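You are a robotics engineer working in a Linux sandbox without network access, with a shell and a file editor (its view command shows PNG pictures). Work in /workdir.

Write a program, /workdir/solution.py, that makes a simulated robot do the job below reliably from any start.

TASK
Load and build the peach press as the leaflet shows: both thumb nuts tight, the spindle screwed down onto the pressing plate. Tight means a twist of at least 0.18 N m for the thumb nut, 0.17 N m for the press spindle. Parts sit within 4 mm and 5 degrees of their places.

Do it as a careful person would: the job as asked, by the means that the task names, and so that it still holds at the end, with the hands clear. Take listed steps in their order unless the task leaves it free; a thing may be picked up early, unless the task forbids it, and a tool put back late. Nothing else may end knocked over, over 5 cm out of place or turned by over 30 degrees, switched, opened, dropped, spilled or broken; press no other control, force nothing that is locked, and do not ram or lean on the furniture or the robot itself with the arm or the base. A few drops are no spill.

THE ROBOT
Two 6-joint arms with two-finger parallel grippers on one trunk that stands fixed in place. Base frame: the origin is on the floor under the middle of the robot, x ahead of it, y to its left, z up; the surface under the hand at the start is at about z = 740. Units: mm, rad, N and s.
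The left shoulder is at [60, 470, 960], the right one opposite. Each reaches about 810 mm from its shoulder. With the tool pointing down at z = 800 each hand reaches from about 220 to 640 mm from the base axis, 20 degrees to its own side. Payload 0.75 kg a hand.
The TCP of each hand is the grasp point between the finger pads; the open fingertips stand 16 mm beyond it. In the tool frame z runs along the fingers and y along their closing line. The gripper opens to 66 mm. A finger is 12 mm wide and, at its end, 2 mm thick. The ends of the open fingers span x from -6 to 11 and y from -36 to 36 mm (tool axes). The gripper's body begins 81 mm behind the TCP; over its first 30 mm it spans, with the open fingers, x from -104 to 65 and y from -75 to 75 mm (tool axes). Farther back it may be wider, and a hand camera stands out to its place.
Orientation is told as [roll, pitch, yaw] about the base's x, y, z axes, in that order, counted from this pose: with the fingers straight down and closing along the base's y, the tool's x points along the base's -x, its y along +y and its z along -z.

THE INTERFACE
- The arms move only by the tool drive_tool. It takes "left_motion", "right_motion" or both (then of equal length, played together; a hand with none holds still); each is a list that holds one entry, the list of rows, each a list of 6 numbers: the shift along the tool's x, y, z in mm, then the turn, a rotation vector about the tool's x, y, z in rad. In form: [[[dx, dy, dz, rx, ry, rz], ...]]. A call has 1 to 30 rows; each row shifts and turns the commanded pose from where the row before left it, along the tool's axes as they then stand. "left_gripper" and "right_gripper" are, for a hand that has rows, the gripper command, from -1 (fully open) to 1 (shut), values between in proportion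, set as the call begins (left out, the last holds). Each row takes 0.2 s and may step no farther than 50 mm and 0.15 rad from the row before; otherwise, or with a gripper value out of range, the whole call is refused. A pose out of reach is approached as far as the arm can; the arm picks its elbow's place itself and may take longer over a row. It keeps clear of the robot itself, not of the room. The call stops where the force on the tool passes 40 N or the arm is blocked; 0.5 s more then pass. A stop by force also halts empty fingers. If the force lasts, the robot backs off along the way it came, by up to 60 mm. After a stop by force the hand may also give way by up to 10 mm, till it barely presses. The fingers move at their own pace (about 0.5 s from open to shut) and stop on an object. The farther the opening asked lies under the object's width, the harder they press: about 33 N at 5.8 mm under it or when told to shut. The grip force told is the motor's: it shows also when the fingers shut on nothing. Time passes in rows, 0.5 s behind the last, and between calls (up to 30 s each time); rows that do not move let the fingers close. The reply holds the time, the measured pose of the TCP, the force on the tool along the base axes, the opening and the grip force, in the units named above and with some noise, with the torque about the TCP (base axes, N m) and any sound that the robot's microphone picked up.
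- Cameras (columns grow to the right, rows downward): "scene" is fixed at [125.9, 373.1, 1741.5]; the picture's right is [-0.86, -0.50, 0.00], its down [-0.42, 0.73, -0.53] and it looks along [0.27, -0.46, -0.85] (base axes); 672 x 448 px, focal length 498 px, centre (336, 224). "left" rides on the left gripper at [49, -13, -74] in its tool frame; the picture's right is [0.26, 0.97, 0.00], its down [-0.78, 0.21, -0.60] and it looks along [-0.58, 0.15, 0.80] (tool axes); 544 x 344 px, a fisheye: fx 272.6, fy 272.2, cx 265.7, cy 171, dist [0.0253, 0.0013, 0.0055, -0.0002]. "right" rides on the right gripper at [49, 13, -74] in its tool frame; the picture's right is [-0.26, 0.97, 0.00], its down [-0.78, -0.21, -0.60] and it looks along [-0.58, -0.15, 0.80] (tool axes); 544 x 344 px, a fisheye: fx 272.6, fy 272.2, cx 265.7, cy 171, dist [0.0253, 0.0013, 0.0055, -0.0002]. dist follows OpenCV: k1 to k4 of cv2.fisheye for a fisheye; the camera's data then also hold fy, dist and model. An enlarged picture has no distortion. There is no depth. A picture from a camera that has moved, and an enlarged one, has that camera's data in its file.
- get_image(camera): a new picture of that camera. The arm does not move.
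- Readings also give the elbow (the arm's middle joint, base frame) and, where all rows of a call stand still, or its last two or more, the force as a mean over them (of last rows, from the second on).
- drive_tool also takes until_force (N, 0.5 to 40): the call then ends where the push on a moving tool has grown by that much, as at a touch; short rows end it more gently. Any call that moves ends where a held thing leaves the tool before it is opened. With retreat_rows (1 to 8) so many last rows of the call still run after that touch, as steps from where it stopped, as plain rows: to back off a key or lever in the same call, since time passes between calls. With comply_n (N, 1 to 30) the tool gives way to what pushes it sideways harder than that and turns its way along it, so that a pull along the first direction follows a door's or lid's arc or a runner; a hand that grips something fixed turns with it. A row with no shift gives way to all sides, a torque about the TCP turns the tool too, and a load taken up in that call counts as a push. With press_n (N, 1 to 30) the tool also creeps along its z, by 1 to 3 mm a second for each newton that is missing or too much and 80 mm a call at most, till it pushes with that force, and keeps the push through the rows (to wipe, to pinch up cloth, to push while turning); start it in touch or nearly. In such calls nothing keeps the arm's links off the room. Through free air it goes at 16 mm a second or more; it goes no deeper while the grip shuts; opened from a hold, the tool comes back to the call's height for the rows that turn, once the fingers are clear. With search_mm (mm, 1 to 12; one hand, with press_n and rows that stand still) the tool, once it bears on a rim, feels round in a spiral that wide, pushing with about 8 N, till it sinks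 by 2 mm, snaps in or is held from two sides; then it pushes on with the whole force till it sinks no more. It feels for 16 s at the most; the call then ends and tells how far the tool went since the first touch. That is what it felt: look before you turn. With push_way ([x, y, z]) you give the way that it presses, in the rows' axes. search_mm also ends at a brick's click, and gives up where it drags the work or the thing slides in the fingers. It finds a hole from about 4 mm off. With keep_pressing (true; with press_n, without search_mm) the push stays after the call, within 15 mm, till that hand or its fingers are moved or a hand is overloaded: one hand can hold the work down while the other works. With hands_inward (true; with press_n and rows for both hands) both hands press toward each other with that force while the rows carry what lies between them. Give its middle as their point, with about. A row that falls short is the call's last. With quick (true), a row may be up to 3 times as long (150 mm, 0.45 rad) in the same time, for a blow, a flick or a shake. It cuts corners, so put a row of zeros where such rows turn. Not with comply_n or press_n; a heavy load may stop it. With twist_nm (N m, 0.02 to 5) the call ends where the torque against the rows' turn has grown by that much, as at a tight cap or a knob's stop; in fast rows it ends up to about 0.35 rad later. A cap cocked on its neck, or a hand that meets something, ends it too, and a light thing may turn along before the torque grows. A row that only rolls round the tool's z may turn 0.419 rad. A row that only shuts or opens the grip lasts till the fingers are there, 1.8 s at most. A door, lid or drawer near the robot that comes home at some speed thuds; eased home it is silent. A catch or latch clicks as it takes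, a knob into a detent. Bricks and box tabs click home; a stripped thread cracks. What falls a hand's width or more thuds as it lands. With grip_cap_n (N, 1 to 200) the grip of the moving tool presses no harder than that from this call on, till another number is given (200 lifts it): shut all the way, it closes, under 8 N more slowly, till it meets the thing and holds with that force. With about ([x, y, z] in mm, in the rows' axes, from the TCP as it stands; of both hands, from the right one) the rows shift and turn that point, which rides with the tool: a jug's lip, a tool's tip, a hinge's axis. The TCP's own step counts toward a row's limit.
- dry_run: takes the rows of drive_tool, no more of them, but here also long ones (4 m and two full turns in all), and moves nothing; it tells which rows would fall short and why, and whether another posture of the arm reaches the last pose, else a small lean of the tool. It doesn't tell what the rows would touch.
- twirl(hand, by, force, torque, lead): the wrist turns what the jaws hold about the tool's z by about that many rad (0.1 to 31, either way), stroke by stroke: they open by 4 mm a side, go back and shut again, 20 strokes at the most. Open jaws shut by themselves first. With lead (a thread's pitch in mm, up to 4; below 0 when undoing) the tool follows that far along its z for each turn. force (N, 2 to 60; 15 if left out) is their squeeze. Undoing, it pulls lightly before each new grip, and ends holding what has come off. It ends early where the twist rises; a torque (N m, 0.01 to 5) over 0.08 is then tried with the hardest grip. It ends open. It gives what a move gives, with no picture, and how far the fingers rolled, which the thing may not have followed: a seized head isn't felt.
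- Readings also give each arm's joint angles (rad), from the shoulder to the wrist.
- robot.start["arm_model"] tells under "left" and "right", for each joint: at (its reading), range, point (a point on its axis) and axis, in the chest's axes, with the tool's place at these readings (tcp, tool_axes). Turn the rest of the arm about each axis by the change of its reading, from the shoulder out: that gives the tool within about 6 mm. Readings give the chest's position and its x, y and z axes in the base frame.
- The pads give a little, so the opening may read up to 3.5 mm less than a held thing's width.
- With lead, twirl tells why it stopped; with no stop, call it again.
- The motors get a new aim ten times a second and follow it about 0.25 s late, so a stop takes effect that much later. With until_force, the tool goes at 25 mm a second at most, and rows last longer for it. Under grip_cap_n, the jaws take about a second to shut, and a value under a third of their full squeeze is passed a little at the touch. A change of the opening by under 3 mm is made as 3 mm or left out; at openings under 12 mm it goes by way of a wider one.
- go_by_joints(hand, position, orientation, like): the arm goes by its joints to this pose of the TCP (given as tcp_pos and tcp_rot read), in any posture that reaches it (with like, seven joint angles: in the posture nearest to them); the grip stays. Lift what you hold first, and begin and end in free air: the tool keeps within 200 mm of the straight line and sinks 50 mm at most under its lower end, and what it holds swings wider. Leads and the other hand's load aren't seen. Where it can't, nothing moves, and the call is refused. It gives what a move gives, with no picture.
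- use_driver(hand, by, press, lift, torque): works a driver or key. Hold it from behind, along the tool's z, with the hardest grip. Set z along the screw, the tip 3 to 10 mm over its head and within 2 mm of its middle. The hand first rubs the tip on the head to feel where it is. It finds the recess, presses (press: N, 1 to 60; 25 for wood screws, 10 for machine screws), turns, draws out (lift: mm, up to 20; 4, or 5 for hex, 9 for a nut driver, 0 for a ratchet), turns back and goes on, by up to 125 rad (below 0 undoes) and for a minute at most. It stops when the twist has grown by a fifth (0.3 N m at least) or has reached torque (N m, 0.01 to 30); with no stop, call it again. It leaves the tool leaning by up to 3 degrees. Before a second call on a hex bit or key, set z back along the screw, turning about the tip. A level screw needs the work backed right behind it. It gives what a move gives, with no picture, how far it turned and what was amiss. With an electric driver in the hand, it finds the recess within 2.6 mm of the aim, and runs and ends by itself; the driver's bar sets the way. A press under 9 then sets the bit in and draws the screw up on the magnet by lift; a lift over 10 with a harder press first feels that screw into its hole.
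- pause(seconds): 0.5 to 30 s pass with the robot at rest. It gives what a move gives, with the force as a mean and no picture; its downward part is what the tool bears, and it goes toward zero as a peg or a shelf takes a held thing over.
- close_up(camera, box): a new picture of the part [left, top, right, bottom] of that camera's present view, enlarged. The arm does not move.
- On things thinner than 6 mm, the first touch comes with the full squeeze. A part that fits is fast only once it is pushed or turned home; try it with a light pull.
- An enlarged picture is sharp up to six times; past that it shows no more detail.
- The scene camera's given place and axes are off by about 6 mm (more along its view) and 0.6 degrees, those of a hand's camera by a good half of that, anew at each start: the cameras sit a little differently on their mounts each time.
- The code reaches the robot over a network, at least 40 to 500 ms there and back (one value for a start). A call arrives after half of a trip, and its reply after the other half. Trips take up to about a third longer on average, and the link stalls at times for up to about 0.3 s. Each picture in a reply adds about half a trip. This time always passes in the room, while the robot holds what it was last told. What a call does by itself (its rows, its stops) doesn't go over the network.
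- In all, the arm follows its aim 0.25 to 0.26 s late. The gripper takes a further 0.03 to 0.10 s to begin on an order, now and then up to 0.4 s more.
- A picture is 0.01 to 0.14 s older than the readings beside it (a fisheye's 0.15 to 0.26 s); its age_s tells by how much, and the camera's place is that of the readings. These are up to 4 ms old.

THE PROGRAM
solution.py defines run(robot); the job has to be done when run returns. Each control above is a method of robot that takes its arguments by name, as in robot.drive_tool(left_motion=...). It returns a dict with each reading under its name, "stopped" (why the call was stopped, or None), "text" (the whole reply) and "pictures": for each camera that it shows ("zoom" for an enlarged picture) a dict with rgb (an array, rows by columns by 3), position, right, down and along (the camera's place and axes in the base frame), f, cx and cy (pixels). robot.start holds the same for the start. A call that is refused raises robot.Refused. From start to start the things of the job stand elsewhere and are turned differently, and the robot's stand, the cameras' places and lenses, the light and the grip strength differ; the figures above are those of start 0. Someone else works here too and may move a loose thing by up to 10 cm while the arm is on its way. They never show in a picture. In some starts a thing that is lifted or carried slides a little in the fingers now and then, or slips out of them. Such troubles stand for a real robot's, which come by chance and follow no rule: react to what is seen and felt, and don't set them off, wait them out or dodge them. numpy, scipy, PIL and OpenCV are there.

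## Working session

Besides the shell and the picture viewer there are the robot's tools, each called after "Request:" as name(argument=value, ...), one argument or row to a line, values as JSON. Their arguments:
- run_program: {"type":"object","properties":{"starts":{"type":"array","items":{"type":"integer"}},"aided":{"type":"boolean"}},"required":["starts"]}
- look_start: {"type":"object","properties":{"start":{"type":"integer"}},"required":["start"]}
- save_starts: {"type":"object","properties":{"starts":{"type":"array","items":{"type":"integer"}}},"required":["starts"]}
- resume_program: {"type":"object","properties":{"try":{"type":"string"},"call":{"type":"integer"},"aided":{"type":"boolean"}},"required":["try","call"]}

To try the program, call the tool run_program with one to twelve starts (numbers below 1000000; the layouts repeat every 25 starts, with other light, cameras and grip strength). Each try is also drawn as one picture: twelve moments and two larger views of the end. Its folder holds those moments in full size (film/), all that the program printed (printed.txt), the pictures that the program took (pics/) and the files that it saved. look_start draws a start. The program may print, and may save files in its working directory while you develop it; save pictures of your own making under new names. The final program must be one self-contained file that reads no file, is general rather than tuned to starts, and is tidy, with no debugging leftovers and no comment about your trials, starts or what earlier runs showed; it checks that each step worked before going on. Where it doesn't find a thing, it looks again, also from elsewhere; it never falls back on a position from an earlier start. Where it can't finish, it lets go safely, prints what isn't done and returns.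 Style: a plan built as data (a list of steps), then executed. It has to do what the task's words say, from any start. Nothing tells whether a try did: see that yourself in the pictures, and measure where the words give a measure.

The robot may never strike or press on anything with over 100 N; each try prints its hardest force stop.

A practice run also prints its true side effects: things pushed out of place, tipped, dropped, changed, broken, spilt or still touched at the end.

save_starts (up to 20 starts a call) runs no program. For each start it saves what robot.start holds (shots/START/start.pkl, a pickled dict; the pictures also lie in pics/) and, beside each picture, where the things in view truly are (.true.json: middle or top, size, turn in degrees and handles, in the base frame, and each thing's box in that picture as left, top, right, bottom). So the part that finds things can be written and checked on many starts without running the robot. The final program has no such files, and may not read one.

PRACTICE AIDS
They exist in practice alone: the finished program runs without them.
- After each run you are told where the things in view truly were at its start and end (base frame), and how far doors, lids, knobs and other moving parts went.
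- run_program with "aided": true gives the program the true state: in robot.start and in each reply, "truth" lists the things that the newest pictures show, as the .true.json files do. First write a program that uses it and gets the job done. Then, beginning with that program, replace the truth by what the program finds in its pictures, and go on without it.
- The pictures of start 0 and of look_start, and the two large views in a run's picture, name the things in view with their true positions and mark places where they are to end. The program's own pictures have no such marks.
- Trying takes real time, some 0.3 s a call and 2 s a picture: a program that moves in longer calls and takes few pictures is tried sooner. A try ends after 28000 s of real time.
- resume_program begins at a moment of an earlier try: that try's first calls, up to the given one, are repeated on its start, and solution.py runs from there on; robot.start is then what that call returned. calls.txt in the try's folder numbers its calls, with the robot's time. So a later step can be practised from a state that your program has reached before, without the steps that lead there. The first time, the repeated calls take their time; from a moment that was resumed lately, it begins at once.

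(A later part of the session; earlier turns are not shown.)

```bash
cd /workdir; cat src/d_arm.py src/e_room.py
```

```text
# ---------------------------------------------------------------- the arms

OPEN = 66.0
FRICTION_BAND = np.array([0.15, 1.1, 0.35, 0.2, 0.2, 0.28]) * DEG
FINE_JOINTS = np.array([[0, 0, 0, 1, 1, 1], [1, 0, 0, 1, 1, 1], [0, 0, 1, 1, 1, 1], [1, 0, 1, 1, 1, 1], [1, 1, 1, 1, 1, 1]])
ERROR_SIZES = np.array([np.array([1.2, 0.4, 0.4, 3.0, 1.6, 2.0]) * DEG,
                        [5.0, 2.0, 1.0, 0.4 * DEG, 0.4 * DEG, 0.0],
                        [3.0, 3.0, 3.5, 0.25 * DEG, 0.25 * DEG, 0.25 * DEG]])


def camera_pose(picture):
    pose = shift(*picture['position'])
    axes = np.array([picture['right'], picture['down'], picture['along']], float).T
    pose[:3, :3] = Rotation.from_matrix(axes).as_matrix()
    return pose


class Arm:
    """One arm with its gripper and camera. Joints are as read, poses are the calibrated ones."""

    def __init__(self, robot, side):
        self.robot, self.side, self.shoulder = robot, side, SHOULDERS[side]
        self.lens = robot.start['pictures'][side]
        self.root = self.given_root = shift(*self.shoulder)
        self.errors, self.offsets = np.zeros(18), np.zeros(6)
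        self.read(robot.start)
        self.given_mount = invert(self.tool()) @ camera_pose(self.lens)
        self.mount, self.mount_doubt = self.given_mount, 6.0
        self.table_colour = None
        self.held, self.in_hand = None, None
        self.aim = self.joints
        self.aim_known = False
        # How far the aim lies from the joints when their friction bears nothing.
        self.sag = np.array([0.0, -1.0, -0.2, 0.0, 0.0, 0.0]) * DEG

    def read(self, reply):
        tool = shift(*reply[self.side + '_tcp_pos'])
        tool[:3, :3] = Rotation.from_euler('xyz', reply[self.side + '_tcp_rot']).as_matrix()
        self.joints = arm_joints(self.given_root, tool @ DOWN)
        self.opening = reply[self.side + '_opening']
        self.force = np.array(reply[self.side + '_ft_force'])
        self.torque = np.array(reply[self.side + '_ft_torque'])
        return reply

    def frames(self, joints):
        return arm_frames(self.root, joints + self.offsets)

    def tool(self, joints=None):
        return self.frames(self.joints if joints is None else joints)[1]

    def solve(self, tool):
        return arm_joints(self.root, tool) - self.offsets

    def correct(self, errors):
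        """Takes on errors of the joints, the shoulder and the camera's mount, in units of ERROR_SIZES."""
        joints, root, mount = np.reshape(errors, (3, 6)) * ERROR_SIZES
        self.errors, self.offsets, self.root = np.array(errors), joints, self.given_root @ pose_of(root)
        self.mount = shift(*mount[:3]) @ self.given_mount @ pose_of(np.r_[0, 0, 0, mount[3:]])

    def look(self, points=None):
        """A picture, taken at rest, that holds the points; without points, a wide one of the table below."""
        for _ in range(4):
            before = self.tool()
            self.read(self.robot.pause(seconds=0.5))
            if length(before[:3, 3] - self.tool()[:3, 3]) < 0.8:
                break
        box = [116, 0, 416, 110] if points is None else self.box_around(points)
        return View(self.robot.close_up(camera=self.side, box=box)['pictures']['zoom'], self)

    def box_around(self, points):
        seen = carry(invert(self.tool() @ self.mount), points)
        rays = np.clip(seen[:, :2] / np.maximum(seen[:, 2:], 10), -1.1, 1.1)
        middle, half = (rays.min(0) + rays.max(0)) / 2, max(np.ptp(rays, axis=0).max() / 2, 0.17)
        ends = middle + np.array([[-half, 0], [half, 0]])
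        angle = np.arctan(length(ends))[:, None]
        bent = angle * (1 + sum(k * angle ** (2 * i + 2) for i, k in enumerate(self.lens['dist'])))
        pixels = unit(ends) * bent * [self.lens['f'], self.lens['fy']] + [self.lens['cx'], self.lens['cy']]
        height, width = self.lens['rgb'].shape[:2]
        row = int(np.clip(pixels[:, 1].mean(), 20, height - 20))
        return [int(np.clip(pixels[0, 0], 0, width - 60)), row - 20, int(np.clip(pixels[1, 0], 60, width)), row + 20]

    def take_aim(self):
        """Makes the commanded pose known again. The hand has to be in free air."""
        self.aim = self.joints + self.sag
        tool = arm_frames(self.given_root, self.aim)[1]
        angles = Rotation.from_matrix((tool @ DOWN)[:3, :3]).as_euler('xyz')
        self.read(self.robot.go_by_joints(hand=self.side, position=tool[:3, 3].tolist(),
                                          orientation=angles.tolist()))
        self.aim_known = True

    def steps(self, aims):
        tools = arm_frames(self.given_root, aims)[1]
        return step_of(invert(tools[:-1]) @ tools[1:])

    def short_rows(self, aims):
        """Splits the steps between aims that are longer than a row may be."""
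        aims = np.vstack([self.aim, aims])
        steps = self.steps(aims)
        rolling = length(steps[:, 3:5]) < 1e-5
        sizes = np.maximum(length(steps[:, :3]) / 48, length(steps[:, 3:]) / np.where(rolling, 0.41, 0.145))
        return np.vstack([np.linspace(start, end, int(size) + 2)[1:] for start, end, size in zip(aims, aims[1:], sizes)])

    def drive(self, aims, **options):
        """Commands one row for each set of joint angles; tells whether all of them ran."""
        aims = self.short_rows(aims)
        for first in range(0, len(aims), 30):
            batch = np.vstack([self.aim, aims[first:first + 30]])
            rows = np.round(self.steps(batch), 7).tolist()
            reply = self.read(self.robot.drive_tool(**{self.side + '_motion': [rows]}, **options))
            self.aim = batch[-1]
            if reply['stopped'] or any('out of reach' in key for key in reply):
                self.aim, self.aim_known = self.joints, False
                if self.held and 'left the tool' in str(reply['stopped']):
                    raise Slipped(f'the {self.drop().name} slipped out of the fingers')
                return False
        return True

    def drop(self):
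        """Stops counting the held thing as part of the hand."""
        thing, self.held = self.held, None
        thing.pose = self.tool() @ self.in_hand
        return thing

    def relax(self):
        """Takes the push off whatever the hand touches."""
        self.drive(np.array([(self.aim + self.joints + self.sag) / 2, self.joints + self.sag]))

    def grip(self, opening, squeeze=200.0):
        command = {self.side + '_gripper': float(np.clip(1 - 2 * opening / OPEN, -1, 1))}
        self.drive(np.array([self.aim] * (1 if squeeze > 30 else 8)), grip_cap_n=squeeze, **command)

    def roll(self, angle, feed=0.0, stride=0.4, **options):
        """Turns the tool about its z, while it goes forward by `feed` mm."""
        share = np.linspace(0, 1, int(abs(angle) / stride) + 2)[1:]
        tools = arm_frames(self.given_root, self.aim)[1] @ shift(z=share * feed) @ turn('z', share * angle)
        return self.drive(arm_joints(self.given_root, tools), **options)

    def twist(self):
        """The torque that opposes a forward roll, with the wrist's friction in it."""
        return -self.torque @ self.tool()[:3, 2]

    def follow(self, path, pace=30.0, **options):
        """Runs through joint angles at about `pace` mm a row, leading each joint by its friction."""
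        path = np.vstack([self.joints, path])
        moving = np.clip(np.diff(path, axis=0) / (0.05 * DEG), -1, 1)
        aims = np.vstack([self.aim, path[1:] + self.sag + moving * FRICTION_BAND])
        steps = self.steps(aims)
        spent = np.cumsum(np.r_[0, np.maximum(length(steps[:, :3]), 300 * length(steps[:, 3:])) + 1e-6])
        marks = np.linspace(0, spent[-1], int(spent[-1] / pace) + 2)[1:]
        rows = np.stack([np.interp(marks, spent, column) for column in aims.T], -1)
        if not self.drive(np.vstack([rows, rows[-1]]), **options):
            return False
        sliding = (np.abs(moving[-1]) == 1) & (np.abs(path[-1] - path[len(path) * 2 // 3 - 1]) > FRICTION_BAND)
        self.sag += sliding * 0.6 * np.clip(path[-1] - self.joints, -0.7 * DEG, 0.7 * DEG)
        return True

    def straight(self, goal, pace=15.0, **options):
        """Moves the tool along a straight line."""
        step = step_of(invert(self.tool()) @ goal)
        count = int(max(length(step[:3]), 200 * length(step[3:])) / 10) + 1
        return self.follow(self.solve(between(self.tool(), goal, count)), pace, **options)

    def settle(self, goal, riding=np.eye(4), across=0.5, upright=1.0, spin=2 * DEG, tries=10):
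        """Brings a frame that rides with the tool to the goal, by the lightest joints that can do it."""
        scale = np.array([across, across, upright, 1.2 * DEG, 1.2 * DEG, spin])

        def miss(joints):
            now = self.tool(joints) @ riding
            return np.concatenate([goal[:3, 3] - now[..., :3, 3], step_of(goal @ invert(now))[..., 3:]], -1) / scale

        def size(error):
            return max(length(error[:2]), abs(error[2]), length(error[3:]))

        for _ in range(tries):
            error = miss(self.joints)
            if size(error) < 1 and abs(self.aim - self.joints - self.sag)[1] < FRICTION_BAND[1] / 2:
                return True
            slope = (error - miss(self.joints + 1e-4 * np.eye(6))).T / 1e-4
            for used in FINE_JOINTS:
                part = slope * used
                wanted = np.linalg.solve(part.T @ part + np.eye(6) / (3 * DEG) ** 2, part.T @ error)
                if size(error - part @ wanted) < 0.85:
                    break
            wanted *= min(1, 2 * DEG / np.abs(wanted).max())
            reversing = (wanted * (self.aim - self.joints - self.sag) < 0) & (np.abs(wanted) > 0.05 * DEG)
            aim = self.aim + 0.7 * wanted + reversing * np.sign(wanted) * FRICTION_BAND
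            before, aim[1] = self.joints[1], self.joints[1] + wanted[1] + self.sag[1]
            pulse = aim + np.sign(wanted) * FRICTION_BAND * (np.arange(6) == 1)
            if not self.drive(np.array([(self.aim + pulse) / 2, pulse, pulse, aim] if used[1] else [aim])):
                return False
            self.sag[1] += used[1] * 0.5 * np.clip(before + wanted[1] - self.joints[1], -DEG, DEG)
        return size(miss(self.joints)) < 1

# ---------------------------------------------------------------- room to move

def hand_spheres(opening):
    """Spheres (x, y, z, radius) that fill the gripper, with more to spare away from the tips."""
    spheres = [(0, 0, z, 33) for z in (-140, -170, -200)] + [(x, 0, -108, 32) for x in (-20, -60, -97)]
    spheres += [(x, y, -114, 24) for x in (-102, -84) for y in (-13, 13)]
    spheres += [(x, y, -83, 15) for x in (-9, 9) for y in range(-66, 67, 22)]
    spheres += [(48, y, -82, 20) for y in (-18, 0, 18)]
    for z, low, high, thick in ((14.5, -3, 8, 3), (11, -4.5, 9.5, 4.5), (6, -6, 11, 6.5), (0, -8, 13, 9), (-9, -12, 16, 13),
                                (-19, -16, 19, 18), (-31, -21, 22, 22), (-45, -27, 27, 27), (-60, -27, 27, 28)):
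        spheres += [(x, side * (opening + thick) / 2, z, thick / 2) for side in (-1, 1)
                    for x in (low + thick / 2, (low + high) / 2, high - thick / 2)]
    spheres = np.array(spheres, float)
    spheres[:, 3] += np.interp(spheres[:, 2], [-80, -20, 5], [4, 1.5, 0])
    return spheres


FOREARM_SPHERES = np.array([(0, 0, z, 34) for z in range(60, 301, 40)], float)


class Room:
    """The table and all that is known to stand on it."""

    def __init__(self):
        self.things = []
        self.front, self.right = 300.0, -610.0
        self.floor = TABLE + 265

    def others(self, *left_out):
        return [thing for thing in self.things if thing.pose is not None and thing not in left_out]

    def bed(self, thing):
        """Slides a thing along the line of sight onto what bears it, as one picture tells distance poorly."""
        shape, others = thing.shape, self.others(thing)
        rest = min(shape.rests, key=lambda pose: (round(abs(lean(pose) - lean(thing.pose)) / 0.4), pose[2, 3]))
        if shape not in GRIPS or abs(lean(rest) - lean(thing.pose)) > 0.08 + shape.wobble:
            return
        column = shift(*thing.middle[:2], TABLE + np.arange(PEDESTAL) + 0.5)[:, :3, 3]
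        ground = TABLE + sum((tray.distance(column) < 0).sum() for tray in others if tray.shape in (DISH, BOARD))
        points = carry(thing.pose, shape.creases[::3, 0])
        if (shape.wobble < 0.02 and ground > TABLE) or all(other.distance(points).min() > 4 for other in others):
            axis, pivot = unit(np.cross([0, 0, 1], thing.pose[:3, 2])), shift(*thing.middle)
            levelled = pivot @ pose_of(np.r_[0, 0, 0, axis * (lean(rest) - lean(thing.pose))]) @ invert(pivot)
            sight = thing.middle - thing.seen_from
            height = ground + carry(rest, shape.middle[None])[0, 2] - thing.middle[2]
            if abs(height) < 25:
                thing.pose = shift(*sight * height / sight[2]) @ levelled @ thing.pose

    def gaps(self, centres, radii, left_out=()):
        """For stacks of spheres, the least distance to the table, the wall and the things."""
        least = (np.minimum(centres[..., 2] - self.floor, centres[..., 1] - self.right + 20) - radii).min(-1)
        for thing in self.others(*left_out):
            near = length(centres - thing.middle) - radii < thing.shape.radius + 30
            if near.any():
                gap = np.full(near.shape, 30.0)
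                gap[near] = thing.distance(centres[near]) - np.broadcast_to(radii, near.shape)[near]
                least = np.minimum(least, gap.min(-1))
        return np.minimum(least, 30.0)

    def clearance(self, arm, joints, opening=None, left_out=()):
        """The least distance from the arm to anything else; with no opening given, the hand is taken as it is."""
        elbow, tool = arm.frames(joints)
        hand = hand_spheres(arm.opening if opening is None else opening)
        if opening is None and arm.held:
            load = carry(arm.in_hand, arm.held.shape.creases[::3, 0])
            hand, left_out = np.vstack([hand, np.c_[load, np.zeros(len(load))]]), [arm.held, *left_out]
        centres = np.concatenate([carry(tool, hand[:, :3]), carry(elbow, FOREARM_SPHERES[:, :3])], -2)
        return self.gaps(centres, np.r_[hand[:, 3], FOREARM_SPHERES[:, 3]], left_out)

    def way_up(self, arm, joints, extra):
        """The postures straight up from one, to `extra` mm over where the hand is in the open, if the arm can."""
        path = arm.solve(shift(z=np.arange(0, 241, 10)) @ arm.tool(joints))
        gaps = self.clearance(arm, path)
        fine = (joint_margin(path) > -0.1) & (gaps > min(gaps[0] - 1, 5))
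        fine[1:] &= np.abs(np.diff(path, axis=0)).max(1) < 0.2
        fine[0] = True
        path, gaps = path[np.minimum.accumulate(fine)], gaps[np.minimum.accumulate(fine)]
        return path[:np.argmax(np.minimum(gaps, 19)) + 1 + extra // 10]

    def arc(self, arm, start, goal):
        """A way through the joint angles, raised at the shoulder by as much as it takes to be clear."""
        share = np.linspace(0, 1, 61)[:, None]
        ends = self.clearance(arm, np.array([start, goal])) - 2
        for lift in np.array([0, 2, 4, 7, 10, 14, 20, 30, 42, 56]) * DEG:
            for wait in (0.0, 0.15, 0.25) if lift else (0.0,):
                progress = np.clip((share - wait) / (1 - 2 * wait), 0, 1)
                path = start + (goal - start) * (3 - 2 * progress) * progress ** 2
                path[:, 1:2] -= lift * np.sin(np.pi / 2 * np.minimum(4 * np.minimum(share, 1 - share), 1))
                places = arm.tool(path)[:, :3, 3]
                needed = np.minimum(ends[0] + 0.1 * length(places - places[0]),
                                    ends[1] + 0.1 * length(places - places[-1]))
                if path[:, 1].min() > JOINT_LOW[1] and (self.clearance(arm, path) >= np.minimum(needed, 22)).all():
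                    return path[1:]
        return None

    def travel(self, arm, goal, must=True):
        """Takes the arm to a posture: straight up into the open, across, and straight down."""
        for extra_up, extra_down in ((0, 0), (30, 30), (0, 80), (80, 0), (80, 80), (160, 160)):
            up, down = self.way_up(arm, arm.joints, extra_up), self.way_up(arm, goal, extra_down)[::-1]
            across = self.arc(arm, up[-1], down[0])
            if across is not None:
                break
        else:
            if must:
                raise Trouble(f'the {arm.side} arm has no clear way')
            return False
        for path, pace in ((up[1:], 15), (across, 30 if arm.held else 42), (down[1:], 12)):
            if path is across and not arm.aim_known:
                arm.take_aim()
            if len(path) and not arm.follow(path, pace):
                raise Trouble(f'the {arm.side} arm was stopped on its way')
        return True

    def park(self, arm):
        posture = arm.solve(shift(*arm.shoulder + [320, 0, 125]) @ DOWN)
        if np.abs(arm.joints - posture).max() > 0.1:
            self.travel(arm, posture)
```

```bash
cd /workdir; cat src/c_colours.py src/c_vision.py
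```

```text
# The ranges of redness, blueness and brightness, counted from those of the table.
COLOURS = {'green': ((-0.9, -0.28), (0.0, 0.25), (-1.4, 0.1)),
           'white': ((-0.3, -0.09), (0.17, 0.45), (-0.15, 1.0)),
           'grey': ((-0.3, -0.09), (0.17, 0.45), (-0.7, 1.0)),
           'slate': ((-0.22, -0.07), (0.15, 0.35), (-1.8, -0.55)),
           'peach': ((-0.05, 0.3), (-1.7, -0.3), (-0.3, 0.9)),
           'brass': ((-0.15, 0.22), (-1.4, -0.35), (-0.9, 0.7)),
           'red': ((0.55, 1.5), (-0.25, 0.3), (-1.4, 0.3)),
           'brown': ((0.08, 0.22), (-0.22, 0.05), (-0.8, 0.15)),
           'wood': ((-0.06, 0.09), (-0.15, 0.1), (-0.8, 0.45))}
FINGER_CORNERS = np.array([(x, y, z) for z, low, high, thick in ((16, -3, 8, 2), (0, -8, 13, 9), (-29, -21, 22, 22),
                                                                 (-48, -28, 28, 28))
                           for x in (low, high) for y in (0, thick)], float)

# ---------------------------------------------------------------- seeing

DIRECTIONS = 8
#COLOURS


class View:
    """An enlarged picture from a hand camera, with the arm's state when it was taken."""

    def __init__(self, picture, arm):
        self.rgb, self.arm, self.opening = picture['rgb'], arm, arm.opening
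        self.focal, self.centre = picture['f'], np.array([picture['cx'], picture['cy']])
        self.size = np.array(self.rgb.shape[1::-1])
        self.joints, self.paints = arm.joints, {}

    @property
    def tool(self):
        return self.arm.tool(self.joints)

    @property
    def pose(self):
        return self.tool @ self.arm.mount

    @property
    def eye(self):
        return self.pose[:3, 3]

    def project(self, points):
        """The pixels of points in the camera's frame."""
        return points[..., :2] * (self.focal / np.maximum(points[..., 2:], 5.0)) + self.centre

    def sample(self, picture, pixels, *layer):
        column, row = np.moveaxis(np.clip(pixels + 0.5, 0, self.size - 1).astype(np.int32), -1, 0)
        return picture[(*layer, row, column)]

    def shows(self, pose, shape):
        seen = carry(invert(self.pose) @ pose, shape.creases[::5, 0])
        return (self.sample(self.free, self.project(seen)) & (seen[:, 2] > 20)).mean() > 0.6

    @cached_property
    def free(self):
        """Where the picture is not covered by the fingers; its border counts as covered."""
        free = np.pad(np.ones(self.size[::-1] - 8, np.uint8), 4)
        for side in (-1, 1):
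            corners = FINGER_CORNERS * [1, side, 1] + [0, side * self.opening / 2, 0]
            hull = cv2.convexHull(self.project(carry(invert(self.arm.mount), corners)).astype(np.int32))
            cv2.fillConvexPoly(free, hull, 0)
            cv2.polylines(free, [hull], True, 0, int(self.focal * self.arm.mount_doubt / 45) + 3)
        return free > 0

    @cached_property
    def tones(self):
        return cv2.GaussianBlur(np.log(self.rgb.astype(np.float32) + 50), (0, 0), 0.9)

    @cached_property
    def edge_gaps(self):
        """For each direction of edge, every pixel's distance to the nearest such edge."""
        smooth = cv2.GaussianBlur(self.tones, (0, 0), 0.7)
        dx, dy = cv2.Sobel(smooth, -1, 1, 0) / 8, cv2.Sobel(smooth, -1, 0, 1) / 8
        xx, xy, yy = (dx * dx).sum(2), (dx * dy).sum(2), (dy * dy).sum(2)
        strength, angle = np.sqrt(xx + yy), np.arctan2(2 * xy, xx - yy) / 2
        faint = 1e4 * np.clip(3 * np.median(strength), 0.008, 0.02)
        across = [(1e4 * strength * part(angle)).astype(np.int16) for part in (np.cos, np.sin)]
        edges = cv2.Canny(*across, faint, 1.5 * faint, L2gradient=True) > 0
        return np.array([cv2.distanceTransform((~edges | (np.abs(wrap(angle - way, np.pi)) > 0.33)).astype(np.uint8),
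                                               cv2.DIST_L2, 3) for way in np.arange(DIRECTIONS) * np.pi / DIRECTIONS])

    @cached_property
    def colours(self):
        """Redness, blueness and brightness, as logarithms."""
        red, green, blue = np.moveaxis(np.log(cv2.GaussianBlur(self.rgb, (0, 0), 1.0).astype(np.float32) + 4), 2, 0)
        return np.dstack([red - green, blue - green, np.maximum(red, green)])

    def edge_match(self, pixels, normals, width):
        """How close each pixel is to an edge across its normal, from 0 to 1."""
        ways = np.round(heading(normals) * (DIRECTIONS / np.pi)).astype(np.int32) % DIRECTIONS
        return np.maximum(1 - (self.sample(self.edge_gaps, pixels, ways) / width) ** 2, 0)

    def paint(self, name):
        """How well each pixel has a named colour, from 0 to 1."""
        if name not in self.paints:
            low, high = np.array(COLOURS[name], np.float32).T
            colours = self.colours - self.arm.table_colour
            beyond = np.maximum(low - colours, colours - high) / np.float32([0.05, 0.08, 0.3])
            self.paints[name] = np.clip(1 - beyond.max(2), 0, 1)
        return self.paints[name]

    def nearest_edges(self, pixels, normals, reach):
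        """How far along the normals the likeliest edges lie, and how strong they are."""
        offsets = np.arange(-reach - 1.5, reach + 1.6, 0.5)
        lines = pixels[:, None] + offsets[:, None] * normals[:, None]
        tones = sum(cv2.remap(self.tones, (lines + aside * normals[:, None, ::-1] * [1, -1]).astype(np.float32), None,
                              cv2.INTER_LINEAR, borderMode=cv2.BORDER_REPLICATE) for aside in (-1.5, 0, 1.5)) / 3
        slope, offsets = length(tones[:, 2:] - tones[:, :-2]), offsets[2:-2]
        before, peak, after = slope[:, :-2], slope[:, 1:-1], slope[:, 2:]
        merit = ((peak > before) & (peak >= after)) * np.minimum(peak, 0.09) * np.exp(-(offsets / reach) ** 2)
        best = np.arange(len(pixels)), merit.argmax(1)
        fraction = (before - after)[best] / np.minimum((before - 2 * peak + after)[best], -1e-6)
        return offsets[best[1]] + 0.25 * np.clip(fraction, -1, 1), np.where(merit[best] > 0, peak[best], 0)


class Sketch:
    """The edges and coloured spots of a shape that a view should show with the shape near a pose."""

    def __init__(self, view, shape, pose, others=()):
        self.view, self.from_base = view, invert(view.pose)
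        eye = view.eye
        local_eye = carry(invert(pose), eye[None])[0]

        def shown(points):
            world = carry(pose, points)
            seen = view.sample(view.free, view.project(carry(self.from_base, world)))
            for other in others:
                seen &= ~other.hides(world, eye)
            return seen

        edges = shape.outline(local_eye)
        seen = shown(edges[:, 0])
        self.edges, self.share = edges[seen], seen.mean()
        self.spots = [(name, marks[shown(marks)]) for name, marks in shape.paints.items()]

    def pixels(self, poses, points):
        return self.view.project(carry(self.from_base @ poses, points))

    def lines(self, poses, every=1):
        """The pixels of the edge points and the edges' normals there."""
        points, tangents = np.swapaxes(self.edges[::every], 0, 1)
        pixels = self.pixels(poses, points)
        return pixels, (self.pixels(poses, points + 0.1 * tangents) - pixels)[..., ::-1] * [-1, 1]

    def edge_score(self, poses, width, every=1):
        matches = self.view.edge_match(*self.lines(poses, every), width)
        return matches.sum(-1) / max(matches.shape[-1], 1)

    def paint_score(self, poses):
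        scores = [self.view.sample(self.view.paint(name), self.pixels(poses, marks)).mean(-1)
                  for name, marks in self.spots if len(marks)]
        return np.mean(scores, 0) if scores else np.ones(poses.shape[:-2])

    def match(self, pose, reach):
        """Pairs the edge points with edges in the picture; gives the weighted misses for any pose."""
        pixels, normals = self.lines(pose)
        normals = unit(normals)
        offsets, strength = self.view.nearest_edges(pixels, normals, reach)
        found = pixels + offsets[:, None] * normals
        weights = np.sqrt(np.clip((strength - 0.008) / 0.06, 0, 1))
        return lambda poses: ((self.pixels(poses, self.edges[:, 0]) - found) * normals).sum(-1) * weights


@dataclass
class Fit:
    pose: np.ndarray
    edges: float = 0.0
    paint: float = 0.0
    share: float = 0.0

    @property
    def merit(self):
        return self.edges * (0.4 + 0.6 * self.paint) * min(1.0, 0.4 + self.share)

    @property
    def near_merit(self):
        """The merit from close by, where edges tell more and highlights may wash out the colour."""
        return self.edges * (0.8 + 0.2 * self.paint) * min(1.0, 0.6 + self.share)


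def fit(view, shape, guess, spread, others=()):
    """The pose near a guess at which a shape best matches a view.

    `spread` is the doubt in the guess: three shifts and three turns along the base's axes.
    """
    spread = np.maximum(np.maximum(spread, 1e-5), np.r_[0, 0, 0, 0.1 * np.abs(guess[:3, 2])] * (len(shape.spins) > 1))
    return max((fit_from(view, shape, guess @ turn('z', spin * DEG), spread, others) for spin in shape.spins),
               key=lambda found: found.edges)


def fit_from(view, shape, guess, spread, others):
    """A random search over ever smaller steps, then a least-squares match of the edges."""
    pivot = shift(*carry(guess, shape.middle[None])[0])
    random = np.random.default_rng(0)

    def posed(steps):
        return pivot @ pose_of(steps * spread) @ invert(pivot) @ guess

    sketch = Sketch(view, shape, guess, others)
    if len(sketch.edges) < 16:
        return Fit(guess)
    slope = (sketch.pixels(posed(1e-3 * np.eye(6)), sketch.edges[:, 0]) - sketch.pixels(guess, sketch.edges[:, 0])) / 1e-3
    effect = np.einsum('inu,jnu->ij', slope, slope) / len(sketch.edges)
    blur = np.sqrt(np.trace(effect) / 3)
    steps = np.vstack([np.zeros(6), random.normal(size=(int(np.clip(300 * blur, 600, 5000)), 6))])
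    while blur > 0.8:
        poses = posed(steps)
        merit = (sketch.edge_score(poses, 1.5 + 0.35 * blur, len(sketch.edges) // (60 if blur > 4 else 140) + 1)
                 + 0.7 * sketch.paint_score(poses) - 0.004 * (steps ** 2).sum(1))
        parents = steps[np.argsort(-merit)[:30]]
        if blur > 5:
            sketch = Sketch(view, shape, posed(parents[0]), others)
            if len(sketch.edges) < 16:
                return Fit(guess)
        blur *= 0.7
        scatter = np.linalg.cholesky(np.linalg.inv(effect / (0.3 * blur) ** 2 + 6 * np.eye(6)))
        steps = np.vstack([parents, np.repeat(parents, 18, 0) + random.normal(size=(540, 6)) @ scatter.T])
    step = steps[0]
    for reach in (3.5, 2.5, 2.0):
        sketch = Sketch(view, shape, posed(step), others)
        if len(sketch.edges) < 16:
            return Fit(guess)
        misses = sketch.match(posed(step), reach)
        for _ in range(4):
            miss = misses(posed(step))
            slope = (misses(posed(step + 1e-3 * np.eye(6))) - miss) / 1e-3
            weighted = slope * 0.5 / (1 + (miss / 0.6) ** 2)
            step = step - np.linalg.solve(weighted @ slope.T + np.eye(6), weighted @ miss + step)
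    pose = posed(step)
    return Fit(pose, sketch.edge_score(pose, 2.5), sketch.paint_score(pose), sketch.share)


def refit(view, shape, guess, near, wide, others=()):
    """A fit from close by: within the `near` spread, or within the `wide` one if that is clearly better."""
    first = fit(view, shape, guess, near, others)
    if first.near_merit > 0.66:
        return first
    second = fit(view, shape, guess, wide, others)
    return second if second.near_merit > first.near_merit + 0.06 else first


def table_colour(views):
    """The colour of the wood as a camera shows it; other colours are told from it."""
    colours = np.vstack([view.colours[view.free][::23] for view in views])
    warmth = colours[:, 0] - colours[:, 1]
    return np.median(colours[(warmth > 0.2) & (warmth < 1.0) & (colours[:, 2] > 4.3)], 0)


def likely_poses(view, shape, low, high, count):
    """The poses on a patch of the table at which the colours and upper edges of a shape suit a view best."""
    spacing = np.clip(shape.radius / 10, 2.0, 14.0)
    places = shift(*grid(*(np.arange(a, b, spacing) for a, b in zip(low, high))), TABLE)[:, :3, 3]
    to_camera = invert(view.pose)
    seen = carry(to_camera, places)
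    margin = view.focal * (0.5 * shape.radius + 15) / np.maximum(seen[:, 2:], 20)
    inside = (seen[:, 2] > 30) & (np.abs(view.project(seen) - view.size / 2) < view.size / 2 + margin).all(1)
    places, seen, found = places[inside], seen[inside].astype(np.float32), []

    def pixels(chosen, pose, points):
        return view.project(seen[chosen, None] + (carry(pose, points) @ to_camera[:3, :3].T).astype(np.float32))

    def mean(values, where):
        shown = view.sample(view.free, where)
        return (values * shown).sum(1) / np.maximum(shown.sum(1), 0.45 * shown.shape[1])

    for rest in shape.rests if len(places) else ():
        edges = shape.outline(carry(invert(rest), np.array([[0, 0, 3000.0]]))[0])
        points, tangents = np.swapaxes(edges[::len(edges) // 70 + 1], 0, 1)
        sweep = shape.symmetry or 2 * np.pi * (0.1 < lean(rest) < 3)
        for pose in turn('z', np.arange(0, sweep + 1e-3, 1.3 * spacing / shape.radius)) @ rest:
            chosen, paint = np.arange(len(places)), np.ones(len(places))
            for name, marks in shape.paints.items():
                where = pixels(chosen, pose, marks)
                paint = paint * mean(view.sample(view.paint(name), where), where)
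                best = np.argsort(-paint)[:300 if sweep else 4000]
                chosen, paint = chosen[best], paint[best]
            where = pixels(chosen, pose, points)
            normals = (pixels(chosen, pose, points + 0.3 * tangents) - where)[..., ::-1] * [-1, 1]
            width = 1 + 0.9 * spacing * view.focal / seen[chosen, 2:]
            score = mean(view.edge_match(where, normals, width), where) * (0.15 + 0.85 * paint)
            found += [(score[i], shift(*places[chosen[i]]) @ pose) for i in np.argsort(-score)[:6 if sweep else 80]]
    distinct = []
    for score, pose in sorted(found, key=lambda entry: -entry[0]):
        if len(distinct) < count and all(length(pose[:3, 3] - other[:3, 3]) > 4 * spacing for _, other in distinct):
            distinct.append((score, pose))
    return distinct
```

```bash
cd /workdir; cat src/f_finding.py src/g_grips.py
```

```text
# ---------------------------------------------------------------- finding things

SURVEYS = [[(380, 430, -8), (520, 400, 15), (480, 150, 20), (380, 150, -8)],
           [(340, 280, -14), (450, 520, 8), (580, 470, 28), (540, 260, 28), (420, 100, 12)]]
SIGHTING_NOISE = np.array([0.4, 0.4, 0.4, 0.1 * DEG, 0.1 * DEG, 0.1 * DEG])


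def doubt(shape, across, wobble=None):
    """The spread for a fit of a lying thing whose place is known to about `across` mm."""
    wobble = shape.wobble if wobble is None else wobble
    turned = across / shape.radius if shape.symmetry or wobble > 0.02 else 0
    return [across, across, 0.7 + 40 * wobble, wobble, wobble, min(turned, 0.2)]


def extent(thing, margin):
    """Points around a thing, for a picture to hold."""
    points = carry(thing.pose, thing.shape.creases[::3, 0])
    return points + margin * unit(points - thing.middle)


def on_table(pose):
    return shift(*pose[:2, 3], TABLE) @ turn('z', heading(pose[:3, 0]))


def aligned(goal, pose, shape):
    """The goal, turned about its z as near to a pose as the shape's symmetry allows."""
    relative = invert(goal) @ pose
    angle = np.arctan2(relative[1, 0] - relative[0, 1], relative[0, 0] + relative[1, 1])
    return goal @ turn('z', angle - wrap(angle, shape.symmetry) if shape.symmetry else angle)


class Scout:
    """Finds the things in the arms' pictures, and calibrates the arms on the press base."""

    def __init__(self, arms, room, base):
        self.arms, self.room, self.base = arms, room, base
        self.sightings = []

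    def survey(self, stations):
        views = []
        for arm in self.arms:
            for x, y, tilt in stations:
                tool = shift(x, y * np.sign(arm.shoulder[1]), 1090) @ pointing(0, tilt * DEG)
                self.room.travel(arm, arm.solve(tool))
                views.append(arm.look())
            self.room.park(arm)
            if arm.table_colour is None:
                arm.table_colour = table_colour(views[-len(stations):])
        return views

    def clashes(self, thing, pose):
        points = carry(pose, thing.shape.creases[:, 0])
        middle = carry(pose, thing.shape.middle[None])[0]
        return any((other.distance(points) < -3.5).mean() > 0.06
                   or max(thing.shape.radius, other.shape.radius) < 70 and length(middle - other.middle) < 22
                   for other in self.room.others(thing))

    def find(self, thing, views, low=(130, -820), high=(1020, 680), calibrated=True):
        """Looks for a thing all over a patch of the table; gives it a pose if it is there."""
        shape, others = thing.shape, self.room.others(thing)
        found = [(score, view, pose) for view in views for score, pose in likely_poses(view, shape, low, high, 3)]
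        found = [entry for entry in sorted(found, key=lambda entry: -entry[0]) if not self.clashes(thing, entry[2])]
        best, best_merit = None, 0.42
        for _, view, pose in found[:8]:
            spread = doubt(shape, 2 + shape.radius / 18) if calibrated else [12, 12, 12, 0.05, 0.05, 0.08]
            first = fit(view, shape, pose, spread, others)
            if first.merit < 0.35 or self.clashes(thing, first.pose):
                continue
            merits = [first.merit]
            if calibrated:
                witnesses = [other for other in views if other is not view and other.shows(first.pose, shape)]
                checks = [fit(other, shape, first.pose, doubt(shape, 2.5), others) for other in witnesses[:3]]
                merits += [check.merit for check in checks if check.share > 0.6]
            merit = (sum(merits) + 0.4) / (len(merits) + 1)
            if merit > best_merit:
                best, best_merit, thing.seen_from = first.pose, merit, view.eye
            if best_merit > 0.66:
                break
        thing.pose = best
        return best is not None

    def find_table_edges(self, views):
        """Takes the table to begin where most of a line across the pictures shows wood."""
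        def first_wooden(lines):
            wood = shown = 0
            for view in views:
                seen = carry(invert(view.pose), lines)
                free = view.sample(view.free, view.project(seen)) & (seen[..., 2] > 30)
                wood, shown = wood + (free * view.sample(view.paint('wood'), view.project(seen))).sum(1), shown + free.sum(1)
            return lines[np.argmax(np.minimum.accumulate((wood > 0.35 * shown)[::-1])[::-1] & (shown > 0)), 0]

        across, along = np.arange(0, 250, 4.0), np.linspace(0, 1, 80)
        self.room.front = first_wooden(shift(100 + across[:, None], 1000 * along - 500, TABLE)[..., :3, 3])[0]
        self.room.right = first_wooden(shift(300 + 500 * along, across[:, None] - 830, TABLE)[..., :3, 3])[1]

    def calibration_postures(self, arm, count):
        """Postures, as unlike each other as can be, from which the camera sees the base."""
        azimuth, tilt, spin, far = grid(np.arange(-180, 180, 20) * DEG, np.arange(0, 66, 13) * DEG,
                                        np.arange(-180, 180, 45) * DEG, [230, 300, 380, 460, 560])
        tools = pointing(azimuth, tilt, spin)
        target = self.base.pose[:3, 3] + [0, 0, 40]
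        tools[:, :3, 3] = target - (far[:, None] * (tools[:, :3, :3] @ [-0.16, 0, 0.99])
                                    + tools[:, :3, :3] @ arm.mount[:3, 3])
        joints = arm.solve(tools)
        good = (joint_margin(joints) > 0.05) & (joints[:, 4] > 0.4) & (tools[:, 2, 3] > 1030)
        good[good] = self.room.clearance(arm, joints[good]) > 22
        joints, far = joints[good], far[good]
        chosen = [far.argmin()]
        while len(chosen) < count:
            apart = length((joints[:, None] - joints[chosen]) * [1, 2, 1.5, 0.7, 1, 0.5]).min(1)
            chosen.append((apart / far ** 1.5).argmax())
        return sorted(joints[chosen], key=lambda posture: posture[5])

    def calibrate(self, arm):
        """Looks at the base from many sides to learn where the arm and its camera truly are."""
        good = 0
        for count in (8, 12):
            for joints in self.calibration_postures(arm, count):
                if not self.room.travel(arm, joints, must=False):
                    continue
                far = length(arm.tool()[:3, 3] - self.base.middle) + 80
                view = arm.look(extent(self.base, 15 + far * (0.04 if good > 1 else 0.12)))
                seen = fit(view, self.base.shape, self.base.pose, [0.05 * far] * 3 + [0.05] * 3)
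                if seen.merit > 0.5:
                    self.sightings.append((arm, view.joints, invert(view.pose) @ seen.pose))
                    self.solve_errors()
                    good += 1
            if good >= 6:
                arm.mount_doubt = 1.2
                return self.room.park(arm)
        raise Trouble(f'the {arm.side} camera did not see the press base clearly')

    def solve_errors(self):
        start = shift(*self.base.pose[:2, 3], TABLE) @ turn('z', heading(self.base.pose[:3, 0]))

        def misses(values):
            self.base.pose = start @ shift(*values[:2]) @ turn('z', values[2] / 100)
            parts = [values[3:]]
            for arm, errors in zip(self.arms, values[3:].reshape(2, -1)):
                arm.correct(errors)
                own = [sighting[1:] for sighting in self.sightings if sighting[0] is arm]
                if own:
                    joints, seen = map(np.array, zip(*own))
                    miss = step_of(invert(self.base.pose) @ arm.tool(joints) @ arm.mount @ seen)
                    parts.append((miss / SIGHTING_NOISE).ravel())
            return np.concatenate(parts)

        first = np.concatenate([np.zeros(3)] + [arm.errors for arm in self.arms])
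        misses(least_squares(misses, first, loss='soft_l1', f_scale=2, max_nfev=40).x)

    def look_down_on(self, arm, point, tilt):
        """A wide picture of the table around a point, or None if the arm can't take it."""
        toward = heading(point - arm.shoulder)
        tools = pointing(toward + np.array([0, 0.5, -0.5])[:, None], tilt + np.arange(0, 50, 8) * DEG).reshape(-1, 4, 4)
        tools[:, :3, 3] = point - 260 * tools[:, :3, 2]
        joints = arm.solve(tools)
        good = (joint_margin(joints) > 0.05) & (self.room.clearance(arm, joints) > 25)
        if good.any() and self.room.travel(arm, joints[good.argmax()], must=False):
            return arm.look(point + around(150, 0))
        return None

    def search(self, thing, lost=True):
        """Looks for a thing that is not where it was: around that place first, then all over the table."""
        if lost:
            print(f'{thing.name}: looking for it again')
        point = np.r_[thing.middle[:2], TABLE]
        last_pose = thing.pose
        arms = sorted(self.arms, key=lambda arm: length(arm.shoulder - point))
        self.room.floor += 70
        try:
            for arm in self.arms:
                if arm is not arms[0]:
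                    self.room.park(arm)
            for tilt in (0, 25 * DEG):
                thing.pose = last_pose
                view = self.look_down_on(arms[0], point, tilt)
                if view and self.find(thing, [view], point[:2] - 170, point[:2] + 170):
                    break
            else:
                thing.pose = last_pose
                self.room.park(arms[0])
                if not any(self.find(thing, self.survey(stations)) for stations in SURVEYS):
                    raise Trouble(f'the {thing.name} is nowhere to be seen')
            thing.pose = aligned(thing.pose, last_pose, thing.shape) if thing.shape.symmetry == np.pi else thing.pose
            self.room.bed(thing)
        finally:
            self.room.floor -= 70

# ---------------------------------------------------------------- grips

STAND_OFF = 48.0


def pinch(point, lowest, tilt, flip, roll=0.0):
    """A tool pose with the pads at a point, closing along y, and the fingertips down to z = lowest."""
    beyond = (point[2] - lowest - 5.5 * abs(np.sin(tilt))) / (np.cos(tilt) * np.cos(roll))
    return (shift(*point) @ turn('x', roll) @ pointing(0, tilt, flip)
            @ shift(-2 * min(abs(tilt) / 0.2, 1), 0, min(beyond, 16) - 16))


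class Grips:
    """The ways to hold a shape, as (tool pose in the shape's frame, cost), and how to work the fingers."""

    def __init__(self, ways, width, opening, release, squeeze=200.0, drop=0.8):
        self.tools, self.costs = map(np.array, zip(*ways))
        self.width, self.opening, self.release, self.squeeze, self.drop = width, opening, release, squeeze, drop


def pinches(point, lowest, tilts=(0, 12, 24, 34, 44), roll=0.0, cost=0.0):
    return [(pinch(point, lowest, tilt * DEG, flip, roll * DEG), cost + (tilt / 45) ** 2)
            for tilt in tilts for flip in (0, np.pi)]


EITHER_WAY = (0, 16, -16, 32, -32)
GRIPS = {
    PAN: Grips(pinches((0, 51.3, 19), 11, (*EITHER_WAY, 42, -42), roll=-20), width=2, opening=26, release=15),
    DRAIN: Grips(pinches((0, 0, 4), -2) + pinches((0, 0, 5), 1.2, (0, 12, 24), cost=3), 56, OPEN, 64, drop=3),
    RING: Grips(pinches((0, 0, 9), 2.5), width=52, opening=64, release=62, squeeze=3.5),
    DIVIDER: Grips(pinches((0, 0, 2.5), -3.5) + pinches((0, 0, 3), 1, (0, 12), cost=3), 56, OPEN, OPEN),
    SLEEVE: Grips(pinches((0, 31, 60), 51, EITHER_WAY), width=3, opening=20, release=13),
    PRESSER: Grips(pinches((0, 0, 28), 20), width=22, opening=40, release=32),
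    BAR: Grips([way for x in (0, 25, -25, 50, -50) for roll in (0, 14, -14)
                for way in pinches((x, 0, 9), 6 if roll else 3, (0, 15, 30, 42), roll, (x / 25) ** 2 + 2 * abs(roll) / 14)],
               width=30, opening=44, release=42),
    NUT: Grips(pinches((0, 0, 11), 3), width=30, opening=46, release=40),
    SPINDLE: Grips([(shift(z=69) @ pointing(0, tilt * DEG, flip) @ shift(-2 * (tilt > 0), 0, -back), (tilt + 12 * back) / 100)
                    for back in (4, 10) for tilt in (0, 30, 45, 60, 75, 90, 105, 120) for flip in (0, np.pi)], 48, 60, 58),
}


def likenesses(shape):
    """The turns after which a shape looks the same."""
    return turn('z', np.arange(0, 2 * np.pi - 1e-6, shape.symmetry or 15 * DEG))


def strain(joints):
    """The cost of a posture: near a joint's end, the stretched elbow or the straight wrist the arm is less exact."""
    margin = joint_margin(joints)
    cost = (3 * np.maximum(0.25 - margin, 0) + 2 * np.maximum(0.85 - joints[..., 2], 0)
            + 3 * np.maximum(0.65 - joints[..., 4], 0) + 0.08 * np.abs(joints[..., 3]) + 0.04 * np.abs(joints[..., 5]))
    return np.where(margin > 0, cost, np.inf)


def work_postures(arm, tools, rise):
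    """The postures met at a thing: gripping it, drawing the fingers away, and holding it `rise` mm higher."""
    return arm.solve(np.stack([tools @ shift(z=-back) for back in (0, 8, 22, STAND_OFF)] + [shift(z=rise) @ tools], -3))


def reach_costs(arm, tools, rise):
    joints = work_postures(arm, tools, rise)
    smooth = np.abs(joints - joints[..., :1, :]).max((-1, -2)) < 0.7
    return np.where(smooth, strain(joints).max(-1), np.inf)


def work_costs(room, arm, left_out, tools, opening, rise):
    """The cost of working at each of the tool poses; infinite where the arm can't, or would touch something."""
    costs = reach_costs(arm, tools, rise)
    possible = np.isfinite(costs)
    if possible.any():
        gaps = room.clearance(arm, work_postures(arm, tools[possible], rise), opening, left_out)
        tight = np.minimum(gaps[:, 0] + 1, gaps[:, 1:].min(1))
        costs[possible] += np.where(tight > 1, 3 / (1 + np.maximum(gaps[:, 1:].min(1), 0)) + 6 / (6 + gaps[:, 3].clip(0)), np.inf)
    return costs
```

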